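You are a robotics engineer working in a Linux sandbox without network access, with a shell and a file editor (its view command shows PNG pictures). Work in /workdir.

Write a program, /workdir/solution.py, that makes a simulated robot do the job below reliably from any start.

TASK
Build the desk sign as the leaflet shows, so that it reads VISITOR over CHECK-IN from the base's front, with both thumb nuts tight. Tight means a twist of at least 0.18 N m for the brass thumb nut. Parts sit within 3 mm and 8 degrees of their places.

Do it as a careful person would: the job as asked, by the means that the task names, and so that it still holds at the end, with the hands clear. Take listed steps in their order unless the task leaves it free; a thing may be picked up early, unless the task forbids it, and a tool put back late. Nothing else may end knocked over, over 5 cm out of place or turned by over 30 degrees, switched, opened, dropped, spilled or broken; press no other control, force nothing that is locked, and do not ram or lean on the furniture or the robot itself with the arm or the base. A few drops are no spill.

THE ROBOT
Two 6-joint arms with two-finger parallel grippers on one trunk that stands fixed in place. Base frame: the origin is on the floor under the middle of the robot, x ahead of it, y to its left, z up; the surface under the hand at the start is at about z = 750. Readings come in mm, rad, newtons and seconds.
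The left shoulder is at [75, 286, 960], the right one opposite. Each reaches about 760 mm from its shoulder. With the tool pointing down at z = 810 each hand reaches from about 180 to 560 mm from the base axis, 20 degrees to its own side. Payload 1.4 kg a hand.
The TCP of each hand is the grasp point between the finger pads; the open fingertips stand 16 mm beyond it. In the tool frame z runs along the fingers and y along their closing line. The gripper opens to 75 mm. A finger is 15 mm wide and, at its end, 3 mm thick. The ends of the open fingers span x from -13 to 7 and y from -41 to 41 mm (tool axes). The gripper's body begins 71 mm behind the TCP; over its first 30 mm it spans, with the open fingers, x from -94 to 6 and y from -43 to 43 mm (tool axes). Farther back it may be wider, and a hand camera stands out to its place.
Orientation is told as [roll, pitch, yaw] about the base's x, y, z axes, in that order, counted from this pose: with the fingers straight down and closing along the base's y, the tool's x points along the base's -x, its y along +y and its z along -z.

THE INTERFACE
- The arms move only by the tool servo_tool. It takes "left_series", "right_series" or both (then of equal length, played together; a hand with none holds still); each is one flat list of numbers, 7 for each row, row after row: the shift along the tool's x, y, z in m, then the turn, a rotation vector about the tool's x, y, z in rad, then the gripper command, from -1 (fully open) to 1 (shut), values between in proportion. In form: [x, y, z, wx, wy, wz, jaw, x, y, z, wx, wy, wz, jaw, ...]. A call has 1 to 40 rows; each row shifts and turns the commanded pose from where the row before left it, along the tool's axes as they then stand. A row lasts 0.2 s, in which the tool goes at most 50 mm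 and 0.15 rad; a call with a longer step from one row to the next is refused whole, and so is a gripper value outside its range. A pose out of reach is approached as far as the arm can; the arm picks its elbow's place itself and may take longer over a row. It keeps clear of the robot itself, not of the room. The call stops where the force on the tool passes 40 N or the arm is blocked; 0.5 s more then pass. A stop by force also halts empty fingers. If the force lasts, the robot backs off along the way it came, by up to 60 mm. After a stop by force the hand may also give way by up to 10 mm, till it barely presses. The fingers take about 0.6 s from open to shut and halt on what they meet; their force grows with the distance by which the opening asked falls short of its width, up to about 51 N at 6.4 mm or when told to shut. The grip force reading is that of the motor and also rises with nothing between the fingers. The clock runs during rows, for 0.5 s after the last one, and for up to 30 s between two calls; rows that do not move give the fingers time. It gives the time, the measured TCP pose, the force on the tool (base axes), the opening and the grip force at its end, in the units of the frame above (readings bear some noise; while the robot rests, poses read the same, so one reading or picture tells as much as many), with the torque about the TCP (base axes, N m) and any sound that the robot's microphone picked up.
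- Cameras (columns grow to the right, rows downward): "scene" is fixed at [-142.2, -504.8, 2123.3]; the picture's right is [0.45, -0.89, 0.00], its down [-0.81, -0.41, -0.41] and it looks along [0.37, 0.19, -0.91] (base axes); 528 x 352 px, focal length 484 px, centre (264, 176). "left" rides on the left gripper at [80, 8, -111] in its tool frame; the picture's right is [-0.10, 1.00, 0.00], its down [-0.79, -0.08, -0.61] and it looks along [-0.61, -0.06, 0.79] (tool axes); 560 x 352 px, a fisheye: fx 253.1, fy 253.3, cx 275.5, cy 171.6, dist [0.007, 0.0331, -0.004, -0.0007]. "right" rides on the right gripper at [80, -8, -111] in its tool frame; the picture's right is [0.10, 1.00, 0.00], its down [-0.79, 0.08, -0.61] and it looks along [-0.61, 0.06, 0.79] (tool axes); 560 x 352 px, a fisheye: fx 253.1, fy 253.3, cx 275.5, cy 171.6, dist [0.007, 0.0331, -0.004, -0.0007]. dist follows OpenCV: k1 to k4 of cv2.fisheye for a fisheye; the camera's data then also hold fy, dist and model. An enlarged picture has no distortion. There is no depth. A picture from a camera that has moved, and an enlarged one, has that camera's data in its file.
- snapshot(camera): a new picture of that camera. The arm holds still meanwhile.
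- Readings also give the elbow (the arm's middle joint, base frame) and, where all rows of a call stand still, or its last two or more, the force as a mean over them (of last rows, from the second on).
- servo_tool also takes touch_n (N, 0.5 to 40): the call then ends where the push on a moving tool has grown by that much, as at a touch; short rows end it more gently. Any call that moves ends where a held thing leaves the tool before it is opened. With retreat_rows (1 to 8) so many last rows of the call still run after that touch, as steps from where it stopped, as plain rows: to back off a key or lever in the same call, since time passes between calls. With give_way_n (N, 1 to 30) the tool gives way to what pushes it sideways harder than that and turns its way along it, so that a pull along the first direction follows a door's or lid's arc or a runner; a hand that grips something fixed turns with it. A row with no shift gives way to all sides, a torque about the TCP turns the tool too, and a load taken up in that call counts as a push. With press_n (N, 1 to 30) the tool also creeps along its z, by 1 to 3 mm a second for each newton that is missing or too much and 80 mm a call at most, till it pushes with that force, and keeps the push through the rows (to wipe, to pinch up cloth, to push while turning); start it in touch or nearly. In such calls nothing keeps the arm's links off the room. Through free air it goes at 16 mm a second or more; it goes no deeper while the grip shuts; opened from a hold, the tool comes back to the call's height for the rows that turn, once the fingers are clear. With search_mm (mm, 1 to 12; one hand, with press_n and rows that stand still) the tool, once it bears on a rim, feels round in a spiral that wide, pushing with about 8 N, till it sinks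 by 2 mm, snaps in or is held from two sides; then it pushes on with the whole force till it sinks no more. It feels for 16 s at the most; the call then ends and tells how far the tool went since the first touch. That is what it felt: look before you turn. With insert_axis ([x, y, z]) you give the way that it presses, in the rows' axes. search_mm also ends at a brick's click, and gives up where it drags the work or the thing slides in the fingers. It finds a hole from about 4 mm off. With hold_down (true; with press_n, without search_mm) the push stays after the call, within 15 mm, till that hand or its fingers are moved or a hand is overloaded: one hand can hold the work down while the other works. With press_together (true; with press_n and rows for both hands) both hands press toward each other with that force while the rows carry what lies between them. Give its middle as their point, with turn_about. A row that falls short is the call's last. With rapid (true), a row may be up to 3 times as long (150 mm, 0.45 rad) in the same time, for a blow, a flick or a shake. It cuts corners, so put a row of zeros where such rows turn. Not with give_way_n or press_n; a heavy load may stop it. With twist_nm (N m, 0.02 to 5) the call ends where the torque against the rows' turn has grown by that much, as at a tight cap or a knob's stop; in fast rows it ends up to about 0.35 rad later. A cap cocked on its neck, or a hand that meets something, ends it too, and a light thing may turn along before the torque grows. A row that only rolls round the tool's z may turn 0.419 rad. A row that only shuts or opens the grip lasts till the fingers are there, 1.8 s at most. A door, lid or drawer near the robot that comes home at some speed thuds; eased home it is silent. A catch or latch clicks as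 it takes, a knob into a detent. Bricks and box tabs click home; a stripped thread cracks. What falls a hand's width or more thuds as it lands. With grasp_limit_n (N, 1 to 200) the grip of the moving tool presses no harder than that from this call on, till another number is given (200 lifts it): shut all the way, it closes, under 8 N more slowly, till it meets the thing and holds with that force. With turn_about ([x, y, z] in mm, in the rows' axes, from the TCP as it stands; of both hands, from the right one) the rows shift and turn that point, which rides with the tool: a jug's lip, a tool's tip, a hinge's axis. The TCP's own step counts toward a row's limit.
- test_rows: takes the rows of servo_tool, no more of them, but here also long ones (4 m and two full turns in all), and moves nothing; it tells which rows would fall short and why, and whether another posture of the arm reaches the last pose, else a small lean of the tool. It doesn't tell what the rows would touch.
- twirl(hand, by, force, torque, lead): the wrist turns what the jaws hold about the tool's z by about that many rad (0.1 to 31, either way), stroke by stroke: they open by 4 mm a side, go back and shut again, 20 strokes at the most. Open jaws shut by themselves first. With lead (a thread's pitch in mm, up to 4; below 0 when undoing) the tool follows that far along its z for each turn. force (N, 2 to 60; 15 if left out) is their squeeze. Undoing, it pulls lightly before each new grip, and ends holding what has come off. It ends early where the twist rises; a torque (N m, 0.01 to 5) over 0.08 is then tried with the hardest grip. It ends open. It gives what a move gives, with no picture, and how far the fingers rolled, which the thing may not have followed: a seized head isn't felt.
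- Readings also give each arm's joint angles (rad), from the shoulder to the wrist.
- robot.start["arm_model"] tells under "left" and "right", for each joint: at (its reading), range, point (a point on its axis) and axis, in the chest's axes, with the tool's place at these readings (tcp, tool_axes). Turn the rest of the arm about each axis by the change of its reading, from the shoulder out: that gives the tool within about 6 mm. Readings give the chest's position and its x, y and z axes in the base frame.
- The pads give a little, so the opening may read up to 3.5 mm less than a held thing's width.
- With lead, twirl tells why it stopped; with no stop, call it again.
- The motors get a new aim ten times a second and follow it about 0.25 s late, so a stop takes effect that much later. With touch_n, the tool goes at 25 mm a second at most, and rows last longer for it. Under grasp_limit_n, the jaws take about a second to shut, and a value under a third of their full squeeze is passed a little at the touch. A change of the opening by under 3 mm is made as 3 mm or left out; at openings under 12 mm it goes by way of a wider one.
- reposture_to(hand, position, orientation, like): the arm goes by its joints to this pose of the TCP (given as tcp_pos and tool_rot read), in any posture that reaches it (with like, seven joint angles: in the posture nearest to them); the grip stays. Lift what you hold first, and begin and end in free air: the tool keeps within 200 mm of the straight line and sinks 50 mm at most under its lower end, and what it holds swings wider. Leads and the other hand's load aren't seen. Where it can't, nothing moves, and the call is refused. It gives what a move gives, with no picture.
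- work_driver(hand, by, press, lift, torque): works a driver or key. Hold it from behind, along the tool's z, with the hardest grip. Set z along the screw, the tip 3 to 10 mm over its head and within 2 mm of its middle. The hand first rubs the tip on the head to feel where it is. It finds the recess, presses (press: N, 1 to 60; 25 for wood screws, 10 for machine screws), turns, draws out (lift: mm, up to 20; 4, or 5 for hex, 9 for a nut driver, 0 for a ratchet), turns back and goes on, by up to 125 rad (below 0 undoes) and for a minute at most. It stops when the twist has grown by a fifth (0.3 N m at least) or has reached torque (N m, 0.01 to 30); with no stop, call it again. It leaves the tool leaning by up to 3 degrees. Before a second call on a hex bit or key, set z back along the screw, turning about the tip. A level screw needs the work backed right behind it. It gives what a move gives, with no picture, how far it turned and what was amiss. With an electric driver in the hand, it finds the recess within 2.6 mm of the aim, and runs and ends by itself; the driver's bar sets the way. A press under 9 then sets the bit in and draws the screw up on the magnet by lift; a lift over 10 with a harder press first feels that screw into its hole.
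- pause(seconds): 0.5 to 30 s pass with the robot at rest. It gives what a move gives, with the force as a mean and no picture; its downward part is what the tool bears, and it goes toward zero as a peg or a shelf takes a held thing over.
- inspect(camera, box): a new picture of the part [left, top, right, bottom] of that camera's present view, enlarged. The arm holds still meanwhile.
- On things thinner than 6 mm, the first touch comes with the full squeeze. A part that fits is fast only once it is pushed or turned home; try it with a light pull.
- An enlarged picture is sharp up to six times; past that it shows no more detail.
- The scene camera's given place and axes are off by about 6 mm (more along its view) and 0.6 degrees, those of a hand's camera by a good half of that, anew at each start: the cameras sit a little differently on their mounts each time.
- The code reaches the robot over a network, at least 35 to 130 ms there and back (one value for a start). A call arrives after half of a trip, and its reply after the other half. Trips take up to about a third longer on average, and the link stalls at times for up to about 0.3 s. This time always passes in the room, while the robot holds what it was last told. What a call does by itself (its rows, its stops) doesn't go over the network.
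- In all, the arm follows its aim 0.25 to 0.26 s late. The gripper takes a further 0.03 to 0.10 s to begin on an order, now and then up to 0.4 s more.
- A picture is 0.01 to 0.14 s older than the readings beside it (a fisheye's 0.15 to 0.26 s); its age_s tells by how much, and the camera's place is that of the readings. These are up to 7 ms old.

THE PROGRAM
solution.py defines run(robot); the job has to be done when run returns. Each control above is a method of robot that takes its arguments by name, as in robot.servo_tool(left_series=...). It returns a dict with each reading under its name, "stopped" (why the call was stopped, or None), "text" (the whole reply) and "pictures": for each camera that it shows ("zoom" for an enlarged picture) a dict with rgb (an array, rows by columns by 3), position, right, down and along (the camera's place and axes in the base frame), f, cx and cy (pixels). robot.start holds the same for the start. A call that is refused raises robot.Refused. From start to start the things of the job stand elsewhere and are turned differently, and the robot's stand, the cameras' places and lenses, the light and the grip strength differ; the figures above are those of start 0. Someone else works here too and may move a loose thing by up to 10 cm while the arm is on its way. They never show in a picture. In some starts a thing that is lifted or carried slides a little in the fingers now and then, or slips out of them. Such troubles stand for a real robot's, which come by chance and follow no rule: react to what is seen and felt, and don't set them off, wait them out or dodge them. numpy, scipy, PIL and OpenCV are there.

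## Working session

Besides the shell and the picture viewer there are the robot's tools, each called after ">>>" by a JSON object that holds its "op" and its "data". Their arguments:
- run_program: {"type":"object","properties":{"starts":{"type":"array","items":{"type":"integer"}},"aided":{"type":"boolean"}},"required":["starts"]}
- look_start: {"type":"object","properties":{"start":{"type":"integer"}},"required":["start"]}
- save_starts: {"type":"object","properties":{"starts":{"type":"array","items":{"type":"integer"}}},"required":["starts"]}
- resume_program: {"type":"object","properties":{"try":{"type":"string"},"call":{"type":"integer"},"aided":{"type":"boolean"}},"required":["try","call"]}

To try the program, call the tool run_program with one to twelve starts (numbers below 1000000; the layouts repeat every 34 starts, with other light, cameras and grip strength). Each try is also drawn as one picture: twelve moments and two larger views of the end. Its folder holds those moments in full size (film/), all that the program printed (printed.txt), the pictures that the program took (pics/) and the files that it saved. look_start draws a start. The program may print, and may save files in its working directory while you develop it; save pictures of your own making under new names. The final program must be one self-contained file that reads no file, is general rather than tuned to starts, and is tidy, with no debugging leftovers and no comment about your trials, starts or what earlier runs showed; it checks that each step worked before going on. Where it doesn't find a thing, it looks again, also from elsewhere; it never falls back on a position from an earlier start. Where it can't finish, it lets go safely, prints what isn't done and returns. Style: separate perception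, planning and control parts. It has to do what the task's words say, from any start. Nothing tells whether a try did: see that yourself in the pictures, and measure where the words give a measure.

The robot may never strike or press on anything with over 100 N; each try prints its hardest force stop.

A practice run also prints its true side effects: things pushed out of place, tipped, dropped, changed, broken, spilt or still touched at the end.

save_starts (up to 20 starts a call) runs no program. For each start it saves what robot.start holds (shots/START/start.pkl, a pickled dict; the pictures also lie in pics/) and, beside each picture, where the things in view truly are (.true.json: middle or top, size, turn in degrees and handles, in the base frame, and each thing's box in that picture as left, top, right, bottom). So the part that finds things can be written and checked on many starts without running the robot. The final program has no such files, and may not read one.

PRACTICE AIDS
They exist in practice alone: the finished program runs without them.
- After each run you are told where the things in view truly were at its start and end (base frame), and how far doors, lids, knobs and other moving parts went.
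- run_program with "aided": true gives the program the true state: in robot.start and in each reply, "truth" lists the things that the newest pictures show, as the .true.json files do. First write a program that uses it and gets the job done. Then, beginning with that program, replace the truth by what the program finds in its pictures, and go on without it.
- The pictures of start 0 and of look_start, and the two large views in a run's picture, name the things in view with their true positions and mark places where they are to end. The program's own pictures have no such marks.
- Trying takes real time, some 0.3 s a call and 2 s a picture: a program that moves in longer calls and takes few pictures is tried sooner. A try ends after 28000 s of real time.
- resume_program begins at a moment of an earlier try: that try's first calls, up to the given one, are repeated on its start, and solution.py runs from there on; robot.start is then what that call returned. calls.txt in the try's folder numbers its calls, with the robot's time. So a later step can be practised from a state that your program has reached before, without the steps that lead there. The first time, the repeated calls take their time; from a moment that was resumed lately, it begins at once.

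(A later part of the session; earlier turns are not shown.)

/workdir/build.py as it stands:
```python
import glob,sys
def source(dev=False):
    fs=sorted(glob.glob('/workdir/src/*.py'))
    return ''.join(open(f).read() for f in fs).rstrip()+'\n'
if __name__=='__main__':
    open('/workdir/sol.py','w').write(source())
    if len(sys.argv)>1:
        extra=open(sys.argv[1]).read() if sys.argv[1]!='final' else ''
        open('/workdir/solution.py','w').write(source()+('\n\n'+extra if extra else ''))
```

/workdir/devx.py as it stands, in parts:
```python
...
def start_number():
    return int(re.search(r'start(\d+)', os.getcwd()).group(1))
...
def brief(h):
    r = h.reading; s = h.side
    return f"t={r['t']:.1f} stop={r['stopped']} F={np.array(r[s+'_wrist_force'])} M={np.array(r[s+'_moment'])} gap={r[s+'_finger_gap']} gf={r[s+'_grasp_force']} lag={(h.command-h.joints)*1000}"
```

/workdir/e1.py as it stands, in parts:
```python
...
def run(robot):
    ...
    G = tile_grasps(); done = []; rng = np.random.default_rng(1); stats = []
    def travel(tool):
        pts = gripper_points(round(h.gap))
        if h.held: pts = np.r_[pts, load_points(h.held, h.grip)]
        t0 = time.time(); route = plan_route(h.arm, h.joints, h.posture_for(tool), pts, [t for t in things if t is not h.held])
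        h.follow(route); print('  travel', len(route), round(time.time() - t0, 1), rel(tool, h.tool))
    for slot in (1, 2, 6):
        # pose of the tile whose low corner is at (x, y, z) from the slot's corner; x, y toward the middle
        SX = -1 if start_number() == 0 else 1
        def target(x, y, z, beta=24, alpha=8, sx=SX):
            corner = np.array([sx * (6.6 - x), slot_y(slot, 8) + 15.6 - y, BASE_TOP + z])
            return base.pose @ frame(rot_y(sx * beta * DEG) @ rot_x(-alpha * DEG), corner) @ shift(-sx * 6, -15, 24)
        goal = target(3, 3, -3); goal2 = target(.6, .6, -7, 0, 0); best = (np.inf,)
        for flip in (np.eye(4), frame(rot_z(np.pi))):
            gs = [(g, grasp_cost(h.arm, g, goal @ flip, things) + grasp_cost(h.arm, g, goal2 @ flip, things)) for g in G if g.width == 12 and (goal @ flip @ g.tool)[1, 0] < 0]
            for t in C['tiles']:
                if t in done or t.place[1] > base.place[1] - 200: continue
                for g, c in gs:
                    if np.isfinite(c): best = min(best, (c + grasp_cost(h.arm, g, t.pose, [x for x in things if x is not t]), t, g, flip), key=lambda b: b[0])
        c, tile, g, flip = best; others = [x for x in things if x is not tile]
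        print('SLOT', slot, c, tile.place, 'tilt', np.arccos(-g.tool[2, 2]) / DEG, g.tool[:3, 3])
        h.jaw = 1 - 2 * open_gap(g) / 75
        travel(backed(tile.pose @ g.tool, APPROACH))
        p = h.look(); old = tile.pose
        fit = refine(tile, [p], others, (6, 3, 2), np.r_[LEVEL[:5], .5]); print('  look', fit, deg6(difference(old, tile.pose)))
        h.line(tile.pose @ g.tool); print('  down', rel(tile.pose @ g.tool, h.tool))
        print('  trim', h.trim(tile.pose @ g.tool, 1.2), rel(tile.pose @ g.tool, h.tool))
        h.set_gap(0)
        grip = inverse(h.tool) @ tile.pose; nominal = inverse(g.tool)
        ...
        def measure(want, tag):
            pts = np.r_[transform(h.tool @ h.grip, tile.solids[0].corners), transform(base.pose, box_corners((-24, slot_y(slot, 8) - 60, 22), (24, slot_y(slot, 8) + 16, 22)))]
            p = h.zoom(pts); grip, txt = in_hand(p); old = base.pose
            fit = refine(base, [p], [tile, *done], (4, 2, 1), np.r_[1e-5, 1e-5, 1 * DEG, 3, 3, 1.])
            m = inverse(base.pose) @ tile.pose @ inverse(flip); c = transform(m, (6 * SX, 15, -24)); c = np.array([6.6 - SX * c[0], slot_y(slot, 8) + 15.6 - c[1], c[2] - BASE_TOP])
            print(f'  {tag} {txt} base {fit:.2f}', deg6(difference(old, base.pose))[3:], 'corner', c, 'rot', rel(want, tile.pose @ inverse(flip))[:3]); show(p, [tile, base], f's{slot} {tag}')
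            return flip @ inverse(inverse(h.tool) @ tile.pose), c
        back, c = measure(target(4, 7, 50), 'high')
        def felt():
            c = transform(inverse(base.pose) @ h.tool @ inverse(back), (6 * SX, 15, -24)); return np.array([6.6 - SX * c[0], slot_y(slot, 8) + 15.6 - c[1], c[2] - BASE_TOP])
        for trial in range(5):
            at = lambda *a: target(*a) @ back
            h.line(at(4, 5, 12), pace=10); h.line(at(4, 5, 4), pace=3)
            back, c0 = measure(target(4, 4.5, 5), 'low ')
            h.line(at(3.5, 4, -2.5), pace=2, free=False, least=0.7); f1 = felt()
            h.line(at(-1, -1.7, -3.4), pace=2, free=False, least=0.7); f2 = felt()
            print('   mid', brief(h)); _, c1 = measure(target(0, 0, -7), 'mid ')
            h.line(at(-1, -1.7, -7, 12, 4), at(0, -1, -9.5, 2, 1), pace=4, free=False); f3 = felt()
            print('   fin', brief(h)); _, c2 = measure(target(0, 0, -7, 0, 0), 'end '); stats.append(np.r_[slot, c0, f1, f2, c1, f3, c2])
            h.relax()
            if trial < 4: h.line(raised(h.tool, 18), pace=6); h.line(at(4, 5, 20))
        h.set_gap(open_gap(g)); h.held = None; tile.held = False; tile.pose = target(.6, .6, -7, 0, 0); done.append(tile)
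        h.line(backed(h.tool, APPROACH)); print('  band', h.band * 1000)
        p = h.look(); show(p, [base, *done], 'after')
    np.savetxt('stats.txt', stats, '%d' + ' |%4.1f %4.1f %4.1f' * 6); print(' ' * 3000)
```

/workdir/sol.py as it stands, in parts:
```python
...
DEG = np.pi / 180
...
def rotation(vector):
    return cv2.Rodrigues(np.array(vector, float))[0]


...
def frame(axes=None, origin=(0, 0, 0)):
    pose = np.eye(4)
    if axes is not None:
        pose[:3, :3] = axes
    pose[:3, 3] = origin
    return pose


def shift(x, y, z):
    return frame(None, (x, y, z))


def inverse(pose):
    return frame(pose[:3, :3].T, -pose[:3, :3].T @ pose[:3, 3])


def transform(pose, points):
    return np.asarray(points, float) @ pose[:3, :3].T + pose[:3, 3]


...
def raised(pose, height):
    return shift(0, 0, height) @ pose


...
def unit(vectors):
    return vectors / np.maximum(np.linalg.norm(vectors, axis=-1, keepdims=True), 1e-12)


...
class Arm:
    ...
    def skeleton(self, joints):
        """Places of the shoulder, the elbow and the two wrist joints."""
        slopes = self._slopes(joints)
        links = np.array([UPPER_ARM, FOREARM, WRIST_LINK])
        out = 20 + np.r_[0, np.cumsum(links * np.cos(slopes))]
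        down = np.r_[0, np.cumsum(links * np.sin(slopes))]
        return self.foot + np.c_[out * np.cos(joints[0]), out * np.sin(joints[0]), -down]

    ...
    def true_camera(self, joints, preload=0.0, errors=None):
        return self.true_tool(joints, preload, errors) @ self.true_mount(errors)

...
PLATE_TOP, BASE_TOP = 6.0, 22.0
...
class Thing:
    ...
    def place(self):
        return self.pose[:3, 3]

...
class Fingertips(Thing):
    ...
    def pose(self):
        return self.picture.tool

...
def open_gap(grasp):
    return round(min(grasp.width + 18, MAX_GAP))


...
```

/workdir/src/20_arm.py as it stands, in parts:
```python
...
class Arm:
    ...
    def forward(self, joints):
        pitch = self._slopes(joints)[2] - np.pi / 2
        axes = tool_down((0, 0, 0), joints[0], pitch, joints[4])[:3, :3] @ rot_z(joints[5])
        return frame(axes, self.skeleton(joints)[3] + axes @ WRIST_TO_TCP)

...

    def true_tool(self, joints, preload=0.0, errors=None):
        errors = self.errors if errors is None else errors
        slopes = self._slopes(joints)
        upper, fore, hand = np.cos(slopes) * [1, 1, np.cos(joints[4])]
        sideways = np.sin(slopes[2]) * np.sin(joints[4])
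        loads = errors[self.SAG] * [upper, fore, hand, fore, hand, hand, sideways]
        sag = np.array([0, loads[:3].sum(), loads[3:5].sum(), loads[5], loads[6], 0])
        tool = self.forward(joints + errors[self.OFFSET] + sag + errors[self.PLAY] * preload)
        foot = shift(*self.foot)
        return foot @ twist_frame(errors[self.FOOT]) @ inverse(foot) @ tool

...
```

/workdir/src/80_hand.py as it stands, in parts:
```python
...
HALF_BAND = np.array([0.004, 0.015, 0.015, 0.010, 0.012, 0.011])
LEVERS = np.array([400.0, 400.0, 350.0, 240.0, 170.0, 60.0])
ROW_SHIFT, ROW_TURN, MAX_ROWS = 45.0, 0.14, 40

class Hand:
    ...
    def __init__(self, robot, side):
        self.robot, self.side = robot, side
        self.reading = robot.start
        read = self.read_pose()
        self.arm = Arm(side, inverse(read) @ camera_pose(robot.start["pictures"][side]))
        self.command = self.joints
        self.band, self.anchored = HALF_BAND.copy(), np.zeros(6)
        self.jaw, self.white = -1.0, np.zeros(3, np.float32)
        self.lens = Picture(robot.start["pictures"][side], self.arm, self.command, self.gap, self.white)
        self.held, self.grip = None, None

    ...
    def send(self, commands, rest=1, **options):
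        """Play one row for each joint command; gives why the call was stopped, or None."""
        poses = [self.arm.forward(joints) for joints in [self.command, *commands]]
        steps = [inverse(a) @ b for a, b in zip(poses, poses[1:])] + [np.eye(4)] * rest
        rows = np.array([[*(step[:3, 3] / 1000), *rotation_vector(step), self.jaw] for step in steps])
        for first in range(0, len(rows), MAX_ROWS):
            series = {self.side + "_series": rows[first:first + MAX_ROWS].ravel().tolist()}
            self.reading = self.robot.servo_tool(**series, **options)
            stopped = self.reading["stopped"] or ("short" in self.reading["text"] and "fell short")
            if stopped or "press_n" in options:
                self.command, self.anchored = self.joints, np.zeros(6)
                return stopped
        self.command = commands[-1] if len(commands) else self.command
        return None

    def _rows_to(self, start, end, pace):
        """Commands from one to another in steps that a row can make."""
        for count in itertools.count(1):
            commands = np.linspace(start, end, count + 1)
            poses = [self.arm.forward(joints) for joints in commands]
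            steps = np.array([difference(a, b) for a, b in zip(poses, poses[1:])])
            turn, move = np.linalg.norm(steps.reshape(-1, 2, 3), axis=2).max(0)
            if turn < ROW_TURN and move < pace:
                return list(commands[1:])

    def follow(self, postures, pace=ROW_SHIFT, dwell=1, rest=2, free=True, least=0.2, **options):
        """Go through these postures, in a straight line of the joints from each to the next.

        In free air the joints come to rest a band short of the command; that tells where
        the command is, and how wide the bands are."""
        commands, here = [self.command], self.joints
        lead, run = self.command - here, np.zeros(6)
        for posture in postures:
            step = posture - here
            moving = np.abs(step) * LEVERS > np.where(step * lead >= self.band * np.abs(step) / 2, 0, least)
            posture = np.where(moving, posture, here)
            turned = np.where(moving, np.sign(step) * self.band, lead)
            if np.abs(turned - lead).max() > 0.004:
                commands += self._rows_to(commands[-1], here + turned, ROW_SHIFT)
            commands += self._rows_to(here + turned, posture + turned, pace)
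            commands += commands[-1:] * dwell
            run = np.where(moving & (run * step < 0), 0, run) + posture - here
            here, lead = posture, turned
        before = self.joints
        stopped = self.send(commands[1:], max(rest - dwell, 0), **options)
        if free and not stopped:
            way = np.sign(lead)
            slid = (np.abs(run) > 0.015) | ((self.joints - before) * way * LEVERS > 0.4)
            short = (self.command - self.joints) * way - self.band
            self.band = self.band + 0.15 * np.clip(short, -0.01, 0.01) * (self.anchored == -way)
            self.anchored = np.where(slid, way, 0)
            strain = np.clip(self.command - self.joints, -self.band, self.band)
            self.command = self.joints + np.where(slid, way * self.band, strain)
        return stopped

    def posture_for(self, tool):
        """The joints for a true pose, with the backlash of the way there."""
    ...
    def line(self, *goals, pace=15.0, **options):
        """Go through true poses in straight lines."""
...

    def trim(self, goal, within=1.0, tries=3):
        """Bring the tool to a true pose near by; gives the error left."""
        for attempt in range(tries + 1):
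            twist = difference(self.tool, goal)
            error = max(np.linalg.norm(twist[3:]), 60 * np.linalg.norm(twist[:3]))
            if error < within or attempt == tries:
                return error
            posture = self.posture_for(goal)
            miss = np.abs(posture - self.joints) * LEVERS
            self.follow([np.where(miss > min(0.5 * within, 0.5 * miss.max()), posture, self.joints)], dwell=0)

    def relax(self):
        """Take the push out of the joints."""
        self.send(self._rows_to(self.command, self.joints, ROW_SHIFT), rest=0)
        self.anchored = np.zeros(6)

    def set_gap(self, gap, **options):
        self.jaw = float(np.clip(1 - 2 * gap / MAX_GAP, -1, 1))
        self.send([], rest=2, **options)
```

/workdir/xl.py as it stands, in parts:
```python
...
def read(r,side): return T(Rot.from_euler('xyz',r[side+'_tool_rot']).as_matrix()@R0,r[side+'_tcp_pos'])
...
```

```bash
cd /workdir; python - <<'E'
s=open('src/80_hand.py').read()
s=s.replace("            if turn < ROW_TURN and move < pace:","            if turn < ROW_TURN and move < ROW_SHIFT and (np.abs(end - start) * LEVERS).max() < pace * count:")
s=s.replace("self._rows_to(commands[-1], here + turned, ROW_SHIFT)","self._rows_to(commands[-1], here + turned, FAST)").replace("def follow(self, postures, pace=ROW_SHIFT,","def follow(self, postures, pace=FAST,").replace("self._rows_to(self.command, self.joints, ROW_SHIFT)","self._rows_to(self.command, self.joints, FAST)")
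s=s.replace("ROW_SHIFT, ROW_TURN, MAX_ROWS = 45.0, 0.14, 40","ROW_SHIFT, ROW_TURN, MAX_ROWS, FAST = 45.0, 0.14, 40, 60.0")
open('src/80_hand.py','w').write(s)
s=open('e1.py').read()
s=s.replace("SX = -1 if start_number() == 0 else 1\n        def target(x, y, z, beta=24, alpha=8, sx=SX):","SX = -1 if (start_number() + slot) % 2 else 1\n        def target(x, y, z, beta=11, alpha=4.5, sx=SX):")
a=s.index("        for trial in range(5):"); b=s.index("        h.set_gap(open_gap(g)); h.held = None")
s=s[:a]+'''        def swung(tool, mm):
            wrist = shift(*h.arm.skeleton(h.joints)[2])
            return wrist @ frame(rotation(base.pose[:3, 1] * -SX * mm / (wrist[2, 3] - base.place[2] - BASE_TOP))) @ inverse(wrist) @ tool
        for trial in range(6):
            at = lambda *a: target(*a) @ back
            h.line(at(3.5, 5, 12), pace=10); h.line(at(3.5, 5, 3), pace=4); h.trim(at(3.5, 5, 3), 1.8, 1); f0 = felt()
            h.line(at(3.5, 5, -4.5), pace=3, free=False, least=0.7)
            back, c0 = measure(target(4, 4.5, 5), 'touch')
            ray = unit(transform(tile.pose @ inverse(flip), (6 * SX, 15, -24)) - h.arm.true_camera(h.joints)[:3, 3]); r = (ray @ base.pose[:3, :3]) * [-SX, -1, 1]
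            ts = np.arange(-8, 8, .05); cs = c0 + ts[:, None] * r
            floor = np.where((cs[:, 0] > 0) & (cs[:, 1] > 0), -np.minimum((13.2 - cs[:, 0]) * np.tan(11 * DEG), (31.2 - cs[:, 1]) * np.tan(4.5 * DEG)), 0)
            t = ts[np.argmax(cs[:, 2] < floor)]; tile.pose = shift(*(t * ray)) @ tile.pose; h.grip = inverse(h.tool) @ tile.pose; back = flip @ inverse(h.grip); c1 = felt()
            S = (5, 9)[trial % 2]
            h.line(swung(at(-.5, -2, -3.5), S), pace=3, free=False, least=0.7); f2 = felt()
            h.line(swung(at(1, -2, -11), S), pace=3, free=False, least=0.7); f3 = felt()
            print('   fin', brief(h)); stats.append(np.r_[slot * 10 + S, f0, c0, c1, f2, f3, f3])
            if f3[2] < -4:
                h.line(at(0, -.5, -9, 1, 1), pace=7, free=False); stats[-1][-3:] = felt()
            h.relax()
            if trial < 5: h.line(raised(h.tool, 18), pace=6); h.line(at(4, 5, 20))
'''+s[b:]
s=s.replace("        c, tile, g, flip = best;","        if len(best) < 4: continue\n        c, tile, g, flip = best;")
s=s.replace("print('SLOT', slot, c,","print('SLOT', slot, SX, c,")
open('e1.py','w').write(s)
E
python build.py e1.py
```

```text
(no output)
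```

>>> {"op": "run_program", "data": {"starts": [0,5]}}

```text
start 0: the program ran to its end; ended at 384 s after 204 calls; force stops 0; side effects: none; picture: runs/014_start0/film.png
truly, at the start (base frame, mm): slotted rail middle [465.0, -249.0, 771.0], turned -92.0 degrees; top rail middle [403.0, -247.0, 769.0], turned -92.0 degrees; letter c tile middle [186.0, -86.0, 774.0], turned 82.0 degrees; letter h tile middle [357.0, -541.0, 779.0], turned -90.0 degrees; letter e tile middle [517.0, 153.0, 774.0], turned -179.0 degrees; letter c tile middle [271.0, -726.0, 774.0], turned -159.0 degrees; letter k tile middle [562.0, -603.0, 774.0], turned -175.0 degrees; dash tile middle [344.0, 164.0, 774.0], turned 169.0 degrees; letter i tile middle [350.0, 50.0, 779.0], turned -90.0 degrees; letter n tile middle [153.0, -597.0, 774.0], turned 66.0 degrees; letter v tile middle [287.0, 190.0, 774.0], turned -121.0 degrees; letter i tile middle [432.0, -593.0, 779.0], turned -90.0 degrees; letter s tile middle [425.0, 102.0, 779.0], turned -90.0 degrees; letter i tile middle [313.0, -691.0, 774.0], turned 169.0 degrees; letter t tile middle [218.0, 56.0, 774.0], turned -65.0 degrees; letter o tile middle [506.0, -478.0, 774.0], turned -56.0 degrees
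truly, at the end (base frame, mm): slotted rail middle [465.0, -249.0, 771.0], turned -92.0 degrees; top rail middle [403.0, -247.0, 769.0], turned -92.0 degrees; letter c tile middle [186.0, -86.0, 774.0], turned 82.0 degrees; letter h tile middle [358.0, -541.0, 779.0], turned -89.0 degrees; letter e tile middle [517.0, 153.0, 774.0], turned -179.0 degrees; letter c tile middle [271.0, -726.0, 774.0], turned -159.0 degrees; letter k tile middle [562.0, -603.0, 774.0], turned -175.0 degrees; dash tile middle [344.0, 164.0, 774.0], turned 169.0 degrees; letter i tile middle [350.0, 50.0, 779.0], turned -90.0 degrees; letter n tile middle [319.0, -309.0, 778.0], turned 2.0 degrees; letter v tile middle [287.0, 190.0, 774.0], turned -121.0 degrees; letter i tile middle [311.0, -199.0, 789.0], turned 90.0 degrees; letter s tile middle [425.0, 102.0, 779.0], turned -90.0 degrees; letter i tile middle [313.0, -691.0, 774.0], turned 169.0 degrees; letter t tile middle [218.0, 56.0, 774.0], turned -65.0 degrees; letter o tile middle [311.0, -165.0, 789.0], turned 90.0 degrees

start 5: the program ran to its end; ended at 378 s after 207 calls; force stops 0; side effects: none; picture: runs/014_start5/film.png
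truly, at the start (base frame, mm): slotted rail middle [516.0, -150.0, 771.0], turned -90.0 degrees; top rail middle [454.0, -150.0, 769.0], turned -90.0 degrees; letter c tile middle [244.0, 169.0, 774.0], turned -66.0 degrees; letter h tile middle [400.0, -449.0, 779.0], turned -93.0 degrees; letter e tile middle [584.0, 92.0, 774.0], turned 25.0 degrees; letter c tile middle [243.0, -409.0, 774.0], turned -49.0 degrees; letter k tile middle [516.0, -410.0, 774.0], turned -56.0 degrees; dash tile middle [217.0, 88.0, 774.0], turned 69.0 degrees; letter i tile middle [400.0, 150.0, 779.0], turned -90.0 degrees; letter n tile middle [267.0, -95.0, 774.0], turned -80.0 degrees; letter v tile middle [356.0, 311.0, 774.0], turned -171.0 degrees; letter i tile middle [472.0, -504.0, 779.0], turned -93.0 degrees; letter s tile middle [475.0, 202.0, 779.0], turned -90.0 degrees; letter i tile middle [239.0, -220.0, 774.0], turned -13.0 degrees; letter t tile middle [256.0, 23.0, 774.0], turned -75.0 degrees; letter o tile middle [532.0, -356.0, 774.0], turned 85.0 degrees
truly, at the end (base frame, mm): slotted rail middle [516.0, -150.0, 771.0], turned -90.0 degrees; top rail middle [454.0, -150.0, 769.0], turned -90.0 degrees; letter c tile middle [244.0, 169.0, 774.0], turned -66.0 degrees; letter h tile middle [361.0, -99.0, 789.0], turned 89.0 degrees; letter e tile middle [584.0, 92.0, 774.0], turned 25.0 degrees; letter c tile middle [361.0, -235.0, 789.0], turned 90.0 degrees; letter k tile middle [516.0, -410.0, 774.0], turned -56.0 degrees; dash tile middle [217.0, 88.0, 774.0], turned 69.0 degrees; letter i tile middle [400.0, 150.0, 779.0], turned -90.0 degrees; letter n tile middle [267.0, -95.0, 774.0], turned -80.0 degrees; letter v tile middle [356.0, 311.0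, 774.0], turned -171.0 degrees; letter i tile middle [361.0, -65.0, 789.0], turned 90.0 degrees; letter s tile middle [475.0, 202.0, 779.0], turned -90.0 degrees; letter i tile middle [239.0, -220.0, 774.0], turned -13.0 degrees; letter t tile middle [256.0, 23.0, 774.0], turned -75.0 degrees; letter o tile middle [532.0, -356.0, 774.0], turned 85.0 degrees
```

```bash
cd /workdir; cat runs/014_start*/stats.txt; grep -h SLOT runs/014*/printed.txt
```

```text
15 | 2.6  4.2  3.1 | 2.9  3.4 -1.9 | 2.9  3.2 -2.0 | 0.5 -0.7 -2.6 | 0.9 -0.3 -4.1 | 1.2 -0.2 -7.5
19 | 2.9  4.7  3.3 | 2.5  4.6 -2.1 | 2.5  4.5 -2.1 | 0.5  0.0 -2.3 | 0.6 -0.2 -4.0 | 1.2 -0.4 -7.1
15 | 4.7  4.1  3.3 | 2.9  5.2 -1.8 | 2.9  4.9 -2.0 | 3.0  3.8 -2.3 | 3.3  1.9 -2.9 | 3.3  1.9 -2.9
19 | 3.6  4.5  3.9 | 2.7  4.9 -1.7 | 2.7  4.4 -2.1 | 2.7  2.9 -2.2 | 2.6  1.3 -2.7 | 2.6  1.3 -2.7
15 | 3.8  5.6  3.0 | 3.2  6.8 -1.5 | 3.2  6.2 -2.0 | 3.1  4.3 -2.0 | 3.5  2.1 -2.5 | 3.5  2.1 -2.5
19 | 2.9  5.3  2.6 | 3.3  7.2 -1.5 | 3.3  6.6 -1.9 | 0.8 -0.3 -2.4 | 1.1 -0.1 -3.7 | 1.1 -0.1 -3.7
25 | 2.2  3.7  3.3 | 5.9  3.3 -2.3 | 5.7  4.5 -1.5 | 0.9  1.1 -2.6 | 1.4  1.4 -7.2 | 1.0  1.0 -6.5
29 | 4.2  4.4  1.5 | 3.4  3.9 -1.4 | 3.5  3.1 -1.9 |-1.0  1.4 -0.8 | 1.3 -0.1 -7.3 | 0.4 -0.0 -7.2
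25 | 2.9  5.0  3.9 | 4.1  5.1 -2.1 | 4.0  5.4 -1.8 | 1.3  2.5 -2.0 | 1.7  0.5 -6.9 | 0.6  0.6 -6.8
29 | 3.3  5.6  3.7 | 5.1  5.5 -1.3 | 5.2  5.0 -1.6 | 1.4  1.5 -2.2 | 1.7 -0.3 -6.9 | 0.6  0.1 -6.5
25 | 3.3  4.3  3.4 | 3.7  5.2 -1.7 | 3.7  4.9 -1.9 | 0.6 -0.3 -2.8 | 1.7 -0.6 -6.7 | 1.0 -0.4 -6.2
29 | 3.1  4.3  3.3 | 4.7  5.9 -1.6 | 4.7  5.8 -1.7 | 1.2  3.0 -2.0 | 1.0  2.8 -2.9 | 1.0  2.8 -2.9
65 | 3.4  4.5  3.1 | 3.7  4.0 -4.5 | 3.1  5.0 -2.0 |-0.2  0.6 -2.6 | 0.7  0.7 -7.0 | 0.1  1.0 -6.6
69 | 3.7  5.2  3.4 | 4.0  5.6 -3.0 | 3.7  6.0 -1.9 |-0.5  2.7 -2.6 |-0.3  2.7 -3.5 |-0.3  2.7 -3.5
65 | 3.5  5.6  2.2 | 3.4  3.7 -3.7 | 3.0  4.4 -2.0 | 0.2 -0.2 -2.9 | 1.0  0.1 -7.9 |-0.3 -0.2 -7.3
69 | 3.2  4.5  3.5 | 3.7  5.5 -3.8 | 3.3  6.3 -2.0 |-0.5  3.6 -2.9 |-0.4  3.6 -3.6 |-0.4  3.6 -3.6
65 | 2.0  5.2  2.7 | 4.6  1.1 -1.7 | 4.6  1.1 -1.7 | 1.4 -0.1 -3.2 | 0.9  2.3 -4.1 | 0.5  1.4 -1.8
69 | 2.7  5.9  4.0 | 3.9  4.6 -4.8 | 3.3  5.6 -1.9 | 1.1  4.0 -3.2 | 0.8  3.9 -4.3 | 0.9  3.9 -1.9
15 | 4.5  5.5  3.1 | 3.8  3.9 -1.7 | 3.8  3.7 -1.9 | 0.5 -0.2 -3.2 | 1.7 -0.1 -7.4 | 0.5 -0.7 -6.1
19 | 3.1  5.0  2.2 | 3.5  5.5 -1.8 | 3.6  5.4 -1.9 |-0.6  2.4 -1.3 | 1.1 -0.1 -7.4 | 0.3 -0.7 -6.4
15 | 2.8  4.6  3.6 | 3.9  4.2 -1.8 | 3.9  4.3 -1.8 | 0.0  1.8 -1.5 | 1.4  0.1 -7.2 | 0.4 -0.1 -6.1
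19 | 3.0  6.1  3.0 | 1.9  4.3 -2.0 | 1.9  4.0 -2.2 |-0.8  2.1 -1.9 | 0.1  1.9 -2.9 | 0.1  1.9 -2.9
15 | 2.4  4.5  2.9 | 3.7  5.1 -2.0 | 3.7  5.2 -1.9 | 0.3  0.8 -2.9 | 1.7  0.3 -8.0 | 0.3 -0.1 -6.1
19 | 2.8  5.3  3.5 | 4.1  3.4 -1.7 | 4.2  3.3 -1.8 | 0.2 -0.2 -2.3 | 1.6 -0.1 -6.9 | 0.5 -0.5 -6.0
25 | 3.5  4.9  2.3 | 3.6  4.5 -1.8 | 3.6  4.4 -1.9 | 3.6  2.4 -2.1 | 3.5  1.7 -2.5 | 3.5  1.7 -2.5
29 | 3.7  6.2  2.4 | 4.2  6.2 -2.0 | 4.2  6.5 -1.8 | 0.2  0.1 -1.8 | 1.3  0.3 -6.4 | 2.5  0.9 -6.8
25 | 3.2  3.8  4.3 | 2.1  2.8 -1.6 | 2.2  2.1 -2.1 | 0.9 -1.7 -1.8 | 1.2 -0.8 -6.7 | 2.0 -0.5 -7.4
29 | 3.6  6.0  3.0 | 4.0  4.9 -1.9 | 4.0  5.1 -1.8 | 0.6 -1.2 -2.0 | 0.5 -0.5 -6.7 | 1.7  0.1 -6.7
25 | 2.2  4.1  3.6 | 2.5  5.2 -1.7 | 2.6  4.7 -2.1 | 2.6  3.4 -2.4 | 3.0  2.2 -2.9 | 3.0  2.2 -2.9
29 | 2.8  5.6  1.7 | 4.1  4.8 -2.1 | 4.1  5.2 -1.8 |-0.6 -0.8 -1.8 | 0.3 -0.6 -6.1 | 1.7  0.2 -6.7
65 | 3.9  5.3  3.6 | 3.4  5.8 -5.4 | 3.0  7.0 -1.9 |-0.6  3.2 -2.5 | 0.2  3.2 -3.6 | 0.2  3.2 -3.6
69 | 3.5  3.5  3.1 | 3.2  2.4 -4.5 | 2.9  3.4 -2.0 |-0.8  0.3 -1.8 | 0.3 -0.8 -4.0 |-0.3  1.1 -6.6
65 |-0.6  6.8  1.6 | 3.6  5.6 -4.7 | 3.3  6.5 -1.9 | 0.0 -0.0 -1.4 | 0.6  0.2 -3.7 | 0.6  0.2 -3.7
69 | 3.8  4.1  2.8 | 4.1  4.4 -4.6 | 3.8  5.4 -1.8 |-1.2  0.5 -2.1 | 0.4  0.1 -3.4 | 0.4  0.1 -3.4
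65 | 3.8  5.2  3.0 | 3.1  5.6 -4.0 | 2.9  6.4 -2.0 |-0.8  0.8 -2.3 | 0.3  0.1 -4.2 | 0.1  1.6 -4.7
69 | 5.2  4.4  3.4 | 3.2  4.6 -3.5 | 3.0  5.1 -2.0 |-1.1  0.1 -2.4 | 0.2 -0.2 -3.8 | 0.2 -0.2 -3.8
SLOT 1 -1 2.6080606109621236 [ 504.42 -490.69  774.  ] tilt 30.00000000000003 [-0.    9.86 17.07]
SLOT 2 1 3.1448112254486453 [ 427.43 -605.    778.36] tilt 30.000000000000004 [-0.   -9.86 17.07]
SLOT 6 1 1.8130293534041666 [ 146.08 -602.98  774.  ] tilt 10.000000000000012 [-0.    2.84 16.12]
SLOT 1 1 2.6932772706853654 [ 470.84 -510.63  778.77] tilt 30.000000000000004 [-0.   -9.86 17.07]
SLOT 2 -1 3.226830093192591 [ 398.69 -454.05  779.06] tilt 30.000000000000004 [-0.   -9.86 17.07]
SLOT 6 -1 1.716397620699936 [ 242.25 -412.25  774.  ] tilt 9.999999999999975 [-0.   -2.84 16.12]
```

```bash
cd /workdir; python - <<'E'
s=open('src/80_hand.py').read()
a=s.index("    def follow("); b=s.index("        before = self.joints")
s=s[:a]+'''    def follow(self, postures, pace=FAST, dwell=1, rest=2, strains=None, least=0.2, **options):
        """Go through these postures, in a straight line of the joints from each to the next.

        With strains, the commands lie that much farther still, to push on something. In free
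        air the joints come to rest a band short of the command; that tells where the command
        is, and how wide the bands are."""
        commands, here, free = [self.command], self.joints, strains is None
        lead, run = self.command - here - self.strain, np.zeros(6)
        for posture, strain in zip(postures, [0.0] * len(postures) if free else strains):
            step = posture - here
            moving = np.abs(step) * LEVERS > np.where(step * lead >= self.band * np.abs(step) / 2, 0, least)
            posture = np.where(moving, posture, here)
            turned = np.where(moving, np.sign(step) * self.band, lead)
            if np.abs(turned - lead).max() > 0.004:
                commands += self._rows_to(commands[-1], here + turned + self.strain, FAST)
            commands += self._rows_to(commands[-1], posture + turned + strain, pace)
            commands += commands[-1:] * dwell
            run = np.where(moving & (run * step < 0), 0, run) + posture - here
            here, lead, self.strain = posture, turned, strain
'''+s[b:]
s=s.replace("self.command, self.anchored = self.joints, np.zeros(6)","self.command, self.anchored, self.strain = self.joints, np.zeros(6), 0.0")
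s=s.replace("self.band, self.anchored = HALF_BAND.copy(), np.zeros(6)","self.band, self.anchored, self.strain = HALF_BAND.copy(), np.zeros(6), 0.0")
s=s.replace("rest=0)\n        self.anchored = np.zeros(6)","rest=0)\n        self.anchored, self.strain = np.zeros(6), 0.0")
s=s.replace("LEVERS =","STIFFNESS = np.array([80.0, 80.0, 80.0, 10.0, 10.0, 10.0]) * 1000\nLEVERS =")
s=s.replace("    def trim(",'''    def push(self, stages, point, pace=4.0):
        """Go through true poses while a point of the tool pushes with a force; stages are
        pairs of a pose and a force."""
        postures = [self.posture_for(tool) for tool, _ in stages]
        strains = [self.arm.point_rates(joints, point) @ force / STIFFNESS
                   for joints, (_, force) in zip(postures, stages)]
        return self.follow(postures, pace, dwell=0, strains=strains, least=0.7)

    def trim(''')
s=s.replace("            strain = np.clip(self.command - self.joints, -self.band, self.band)\n            self.command = self.joints + np.where(slid, way * self.band, strain)","            stuck = np.clip(self.command - self.joints, -self.band, self.band)\n            self.command = self.joints + np.where(slid, way * self.band, stuck)")
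open('src/80_hand.py','w').write(s)
s=open('src/20_arm.py').read()
s=s.replace("    def true_tool(",'''    def point_rates(self, joints, point):
        """How fast a point of the tool moves with each joint."""
        places = [transform(self.forward(joints + step), point) for step in np.eye(7, 6) * 1e-4]
        return (np.array(places[:6]) - places[6]) / 1e-4

    def true_tool(''')
open('src/20_arm.py','w').write(s)
s=open('e1.py').read()
a=s.index("        def swung"); b=s.index("        for trial in range(6)")
s=s[:a]+s[b:]
s=s.replace("h.line(at(3.5, 5, 12), pace=10); h.line(at(3.5, 5, 3), pace=4); h.trim(at(3.5, 5, 3), 1.8, 1); f0 = felt()\n            h.line(at(3.5, 5, -4.5), pace=3, free=False, least=0.7)",
"h.line(at(3.2, 4, 12), pace=10); h.line(at(3.2, 4, 3), pace=4); h.trim(at(3.2, 4, 3), 1.8, 1)\n            pt = transform(inverse(back), (6 * SX, 15, -24)); F = lambda x, y, z: base.pose[:3, :3] @ (SX * x, y, -z)\n            h.push([(at(3.2, 4, -4.5), F(0, 0, 0))], pt, 3)")
a=s.index("            S = (5, 9)"); b=s.index("            h.relax()")
s=s[:a]+'''            S = (2, 3)[trial % 2]; z = min(c1[2], -1.8) - .3
            h.push([(at(.4, .2, z), F(S, S, 0))], pt, 4); f2 = f3 = felt()
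            if f2[0] > 1.6 or f2[1] > 1.4:
                h.push([(at(.4, .2, z + .5), F(S * 1.5, S * 1.5, 0))], pt, 4); f3 = felt()
            h.push([(at(.7, .3, -4.5, 9, 3.5), F(2, 2, 3)), (at(.5, .3, -6, 6, 2.5), F(1.7, 1.7, 5)), (at(.3, .2, -7, 3, 1.5), F(1.5, 1.5, 7))], pt, 5); f4 = f5 = felt()
            if f4[2] < -4:
                h.push([(at(.5, .5, -7, 0, 0), F(0, 0, 5))], pt, 6); f5 = felt()
            print('   fin', brief(h)); stats.append(np.r_[slot * 10 + S, c0, c1, f2, f3, f4, f5])
'''+s[b:]
s=s.replace("SX = -1 if (start_number() + slot) % 2 else 1","SX = 1 if (start_number() + slot) % 2 else -1")
open('e1.py','w').write(s)
E
python build.py e1.py
```

```text
(no output)
```

>>> {"op": "run_program", "data": {"starts": [0,5]}}

```text
start 0: the program ran to its end; ended at 417 s after 212 calls; force stops 0; side effects: none; picture: runs/015_start0/film.png
truly, at the start (base frame, mm): slotted rail middle [465.0, -249.0, 771.0], turned -92.0 degrees; top rail middle [403.0, -247.0, 769.0], turned -92.0 degrees; letter c tile middle [186.0, -86.0, 774.0], turned 82.0 degrees; letter h tile middle [357.0, -541.0, 779.0], turned -90.0 degrees; letter e tile middle [517.0, 153.0, 774.0], turned -179.0 degrees; letter c tile middle [271.0, -726.0, 774.0], turned -159.0 degrees; letter k tile middle [562.0, -603.0, 774.0], turned -175.0 degrees; dash tile middle [344.0, 164.0, 774.0], turned 169.0 degrees; letter i tile middle [350.0, 50.0, 779.0], turned -90.0 degrees; letter n tile middle [153.0, -597.0, 774.0], turned 66.0 degrees; letter v tile middle [287.0, 190.0, 774.0], turned -121.0 degrees; letter i tile middle [432.0, -593.0, 779.0], turned -90.0 degrees; letter s tile middle [425.0, 102.0, 779.0], turned -90.0 degrees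; letter i tile middle [313.0, -691.0, 774.0], turned 169.0 degrees; letter t tile middle [218.0, 56.0, 774.0], turned -65.0 degrees; letter o tile middle [506.0, -478.0, 774.0], turned -56.0 degrees
truly, at the end (base frame, mm): slotted rail middle [465.0, -249.0, 771.0], turned -92.0 degrees; top rail middle [403.0, -247.0, 769.0], turned -92.0 degrees; letter c tile middle [186.0, -86.0, 774.0], turned 82.0 degrees; letter h tile middle [357.0, -541.0, 779.0], turned -90.0 degrees; letter e tile middle [517.0, 153.0, 774.0], turned -179.0 degrees; letter c tile middle [271.0, -726.0, 774.0], turned -159.0 degrees; letter k tile middle [562.0, -603.0, 774.0], turned -175.0 degrees; dash tile middle [344.0, 164.0, 774.0], turned 169.0 degrees; letter i tile middle [350.0, 50.0, 779.0], turned -90.0 degrees; letter n tile middle [302.0, -330.0, 796.0], turned -90.0 degrees; letter v tile middle [287.0, 190.0, 774.0], turned -121.0 degrees; letter i tile middle [310.0, -199.0, 789.0], turned 90.0 degrees; letter s tile middle [425.0, 102.0, 779.0], turned -90.0 degrees; letter i tile middle [313.0, -691.0, 774.0], turned 169.0 degrees; letter t tile middle [218.0, 56.0, 774.0], turned -65.0 degrees; letter o tile middle [311.0, -165.0, 789.0], turned 89.0 degrees

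start 5: the program ran to its end; ended at 428 s after 213 calls; force stops 0; side effects: none; picture: runs/015_start5/film.png
truly, at the start (base frame, mm): slotted rail middle [516.0, -150.0, 771.0], turned -90.0 degrees; top rail middle [454.0, -150.0, 769.0], turned -90.0 degrees; letter c tile middle [244.0, 169.0, 774.0], turned -66.0 degrees; letter h tile middle [400.0, -449.0, 779.0], turned -93.0 degrees; letter e tile middle [584.0, 92.0, 774.0], turned 25.0 degrees; letter c tile middle [243.0, -409.0, 774.0], turned -49.0 degrees; letter k tile middle [516.0, -410.0, 774.0], turned -56.0 degrees; dash tile middle [217.0, 88.0, 774.0], turned 69.0 degrees; letter i tile middle [400.0, 150.0, 779.0], turned -90.0 degrees; letter n tile middle [267.0, -95.0, 774.0], turned -80.0 degrees; letter v tile middle [356.0, 311.0, 774.0], turned -171.0 degrees; letter i tile middle [472.0, -504.0, 779.0], turned -93.0 degrees; letter s tile middle [475.0, 202.0, 779.0], turned -90.0 degrees; letter i tile middle [239.0, -220.0, 774.0], turned -13.0 degrees; letter t tile middle [256.0, 23.0, 774.0], turned -75.0 degrees; letter o tile middle [532.0, -356.0, 774.0], turned 85.0 degrees
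truly, at the end (base frame, mm): slotted rail middle [516.0, -150.0, 771.0], turned -90.0 degrees; top rail middle [454.0, -150.0, 769.0], turned -90.0 degrees; letter c tile middle [244.0, 169.0, 774.0], turned -66.0 degrees; letter h tile middle [361.0, -99.0, 789.0], turned 89.0 degrees; letter e tile middle [584.0, 92.0, 774.0], turned 25.0 degrees; letter c tile middle [361.0, -235.0, 789.0], turned 89.0 degrees; letter k tile middle [516.0, -410.0, 774.0], turned -56.0 degrees; dash tile middle [217.0, 88.0, 774.0], turned 69.0 degrees; letter i tile middle [400.0, 150.0, 779.0], turned -90.0 degrees; letter n tile middle [267.0, -95.0, 774.0], turned -80.0 degrees; letter v tile middle [356.0, 311.0, 774.0], turned -171.0 degrees; letter i tile middle [361.0, -65.0, 789.0], turned 90.0 degrees; letter s tile middle [475.0, 202.0, 779.0], turned -90.0 degrees; letter i tile middle [239.0, -220.0, 774.0], turned -13.0 degrees; letter t tile middle [256.0, 23.0, 774.0], turned -75.0 degrees; letter o tile middle [532.0, -356.0, 774.0], turned 85.0 degrees
```

```bash
cd /workdir; cat runs/015_start*/stats.txt; grep -h SLOT runs/015*/printed.txt
```

```text
12 | 4.8  4.2 -2.5 | 4.6  5.4 -1.7 |-25.7 -14.2  4.4 |-25.7 -14.2  4.4 |-21.5 -10.5  1.2 |-21.5 -10.5  1.2
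13 | 5.0  3.3 -1.5 | 5.0  3.2 -1.6 |-34.7 -16.4  6.6 |-34.7 -16.4  6.6 |-24.6 -2.4 -7.8 |-22.2  4.2 -4.6
12 | 4.0  3.4 -1.6 | 4.0  3.1 -1.8 | 0.0 -0.4 -1.8 | 0.0 -0.4 -1.8 | 0.9  0.8 -7.1 | 1.0  0.4 -6.4
13 | 3.2  3.5 -1.7 | 3.3  3.1 -2.0 |-0.1 -1.3 -1.0 |-0.1 -1.3 -1.0 | 0.8 -0.2 -6.5 | 1.1 -0.6 -5.9
12 | 2.7  5.9 -1.7 | 2.7  5.4 -2.1 |-24.9 -11.9  4.6 |-24.9 -11.9  4.6 |-12.0 -5.5  0.2 |-12.0 -5.5  0.2
13 | 4.2  4.0 -1.7 | 4.2  3.8 -1.8 |-0.5 -0.9 -1.0 |-0.5 -0.9 -1.0 | 0.6  0.8 -6.6 | 0.9 -0.0 -5.7
22 | 2.1  2.2 -2.0 | 2.1  2.0 -2.2 |-4.3 -4.6 -1.0 |-4.3 -4.6 -1.0 |-5.9 -5.3 -1.2 |-5.9 -5.3 -1.2
23 | 2.2  6.8 -1.7 | 2.3  6.4 -2.0 |-6.5 -4.7 -0.6 |-6.5 -4.7 -0.6 |-10.1 -4.9 -1.1 |-10.1 -4.9 -1.1
22 | 1.7  1.9 -2.0 | 1.7  1.6 -2.3 |-0.5 -0.7 -2.1 |-0.5 -0.7 -2.1 |-1.8 -0.1 -7.8 |-0.2 -0.9 -7.0
23 | 2.6  3.7 -2.1 | 2.6  3.7 -2.1 |-0.6 -1.2 -1.9 |-0.6 -1.2 -1.9 |-1.2 -0.3 -7.8 | 0.3 -0.9 -7.2
22 | 1.8  6.0 -1.6 | 1.9  5.4 -2.1 |-1.6 -2.2 -0.5 |-1.6 -2.2 -0.5 |-6.0 -4.6 -0.7 |-6.0 -4.6 -0.7
23 | 2.1  4.1 -1.9 | 2.1  3.8 -2.2 |-0.9 -1.4 -2.0 |-0.9 -1.4 -2.0 |-1.6 -0.1 -8.0 | 0.0 -0.8 -7.4
62 | 5.1  5.1 -3.0 | 4.9  5.6 -1.6 |-3.1 -2.8 -1.0 |-3.1 -2.8 -1.0 |-4.6 -3.3 -2.2 |-4.6 -3.3 -2.2
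63 | 2.0  4.5 -3.4 | 1.8  4.9 -2.1 |-0.6 -0.1 -2.0 |-0.6 -0.1 -2.0 |-0.5  0.4 -8.1 | 0.6  0.4 -7.3
62 | 3.5  5.1 -2.2 | 3.5  5.2 -1.9 |-0.2  0.6 -2.3 |-0.2  0.6 -2.3 |-0.6  0.6 -8.2 | 1.1  0.8 -7.5
63 | 2.5  4.3 -2.2 | 2.5  4.4 -2.1 |-0.8 -0.1 -1.9 |-0.8 -0.1 -1.9 |-0.7  0.9 -8.4 | 1.0  1.0 -7.2
62 | 2.6  3.7 -2.2 | 2.6  3.7 -2.1 |-1.8 -1.6 -0.5 |-1.8 -1.6 -0.5 |-3.4 -2.4 -1.7 |-3.4 -2.4 -1.7
63 | 4.2  5.4 -1.8 | 4.2  5.4 -1.8 |-4.6 -2.8 -0.8 |-4.6 -2.8 -0.8 |-6.0 -3.4 -1.5 |-6.0 -3.4 -1.5
12 | 1.9  4.9 -1.8 | 1.9  4.5 -2.1 |-6.1 -8.0 -0.1 |-6.1 -8.0 -0.1 |-16.7 -12.8 -0.0 |-16.7 -12.8 -0.0
13 | 2.7  4.8 -1.9 | 2.7  4.6 -2.1 | 0.5 -0.8 -2.0 | 0.5 -0.8 -2.0 |-0.1  0.2 -8.2 | 1.4  1.0 -7.4
12 | 1.6  2.9 -1.8 | 1.7  2.4 -2.2 |-0.1 -1.8 -2.0 |-0.1 -1.8 -2.0 |-0.0  0.4 -8.3 | 0.7 -0.3 -7.1
13 | 3.8  4.1 -1.8 | 3.8  4.0 -1.9 | 0.1 -1.5 -0.7 | 0.1 -1.5 -0.7 |-0.3 -0.0 -8.0 | 1.0  0.7 -7.4
12 | 2.7  3.4 -1.9 | 2.7  3.2 -2.1 | 0.2 -1.0 -2.4 | 0.2 -1.0 -2.4 | 0.3  0.5 -7.8 | 1.3  0.7 -7.2
13 | 2.6  4.2 -1.8 | 2.7  3.8 -2.1 | 0.6 -2.0 -1.9 | 0.6 -2.0 -1.9 | 0.1  0.0 -7.7 | 1.5  0.3 -7.0
22 | 1.4  3.9 -1.8 | 1.5  3.3 -2.2 |-7.6 -5.1  3.0 |-7.6 -5.1  3.0 |-23.1 -10.5  0.7 |-23.1 -10.5  0.7
23 | 3.4  3.6 -2.0 | 3.4  3.7 -1.9 |-1.3 -0.6 -0.8 |-1.3 -0.6 -0.8 | 0.0  0.8 -7.2 | 0.2  0.3 -6.4
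22 | 2.5  4.2 -1.8 | 2.6  3.9 -2.1 |-0.5 -1.1 -1.9 |-0.5 -1.1 -1.9 |-0.0  0.3 -7.5 |-0.2  0.8 -7.0
23 | 1.8  4.9 -2.0 | 1.8  4.7 -2.1 |-1.3 -1.0 -1.2 |-1.3 -1.0 -1.2 |-0.1  0.6 -7.6 | 0.1 -0.0 -6.6
22 | 4.8  3.1 -1.7 | 4.8  3.2 -1.6 |-16.7 -8.8  2.9 |-16.7 -8.8  2.9 |-24.4  0.9 -13.0 |-23.4  3.5 -9.8
23 | 2.5  5.2 -2.1 | 2.5  5.2 -2.1 |-1.4 -0.5 -0.9 |-1.4 -0.5 -0.9 |-0.2  1.0 -7.5 | 0.6  0.2 -6.4
62 | 3.0  4.8 -3.9 | 2.6  5.4 -2.1 |-0.8 -2.0 -3.0 |-0.8 -2.0 -3.0 |-0.9 -1.7 -7.6 |-0.4  0.1 -6.7
63 | 3.8  4.1 -3.9 | 3.4  4.8 -1.9 |-1.1 -1.7 -2.3 |-1.1 -1.7 -2.3 |-0.6 -1.0 -7.8 |-0.7  0.5 -6.9
62 | 3.9  3.2 -4.1 | 3.4  4.0 -1.9 |-12.7 -9.4 -0.1 |-12.7 -9.4 -0.1 |-21.0 -12.0  0.1 |-21.0 -12.0  0.1
63 | 4.2  4.3 -3.9 | 3.8  5.0 -1.9 |-26.6 -20.5 -1.6 |-26.6 -20.5 -1.6 |-25.9 -18.1 -13.4 |-25.4 -13.5 -9.5
62 | 4.7  2.3 -4.0 | 4.2  3.2 -1.8 |-0.8 -1.3 -1.6 |-0.8 -1.3 -1.6 |-0.7 -1.7 -7.4 |-0.6 -0.2 -6.6
63 | 3.1  3.5 -3.9 | 2.7  4.2 -2.0 |-1.4 -1.9 -2.4 |-1.4 -1.9 -2.4 |-0.8 -1.5 -7.5 |-0.8  0.4 -6.7
SLOT 1 1 2.584183784191728 [ 504.42 -490.69  774.  ] tilt 30.00000000000003 [-0.    9.86 17.07]
SLOT 2 -1 3.1611843098584305 [ 427.43 -605.    778.36] tilt 30.000000000000004 [-0.   -9.86 17.07]
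SLOT 6 -1 1.7978585350494156 [ 146.08 -602.98  774.  ] tilt 10.000000000000012 [-0.    2.84 16.12]
SLOT 1 -1 2.6290821003201694 [ 470.84 -510.63  778.77] tilt 30.000000000000004 [-0.   -9.86 17.07]
SLOT 2 1 3.2849980842895414 [ 398.69 -454.05  779.06] tilt 30.000000000000004 [-0.   -9.86 17.07]
SLOT 6 1 1.9648491979136913 [ 242.25 -412.25  774.  ] tilt 9.999999999999975 [-0.   -2.84 16.12]
```

```bash
cd /workdir; python - <<'E'
s=open('e1.py').read()
s=s.replace("h.push([(at(.4, .2, z), F(S, S, 0))], pt, 4)","h.push([(at(.4, .2, z), F(3, 3, S * 2 - 2))], pt, 4)")
s=s.replace("h.push([(at(.4, .2, z + .5), F(S * 1.5, S * 1.5, 0))], pt, 4)","h.push([(at(.4, .2, z), F(4.5, 4.5, S * 2 - 3))], pt, 4)")
s=s.replace("F(2, 2, 3)), (at(.5, .3, -6, 6, 2.5), F(1.7, 1.7, 5))","F(2.3, 2.3, 4)), (at(.5, .3, -6, 6, 2.5), F(1.7, 1.7, 5.5))")
open('e1.py','w').write(s)
E
python build.py e1.py
```

```text
(no output)
```

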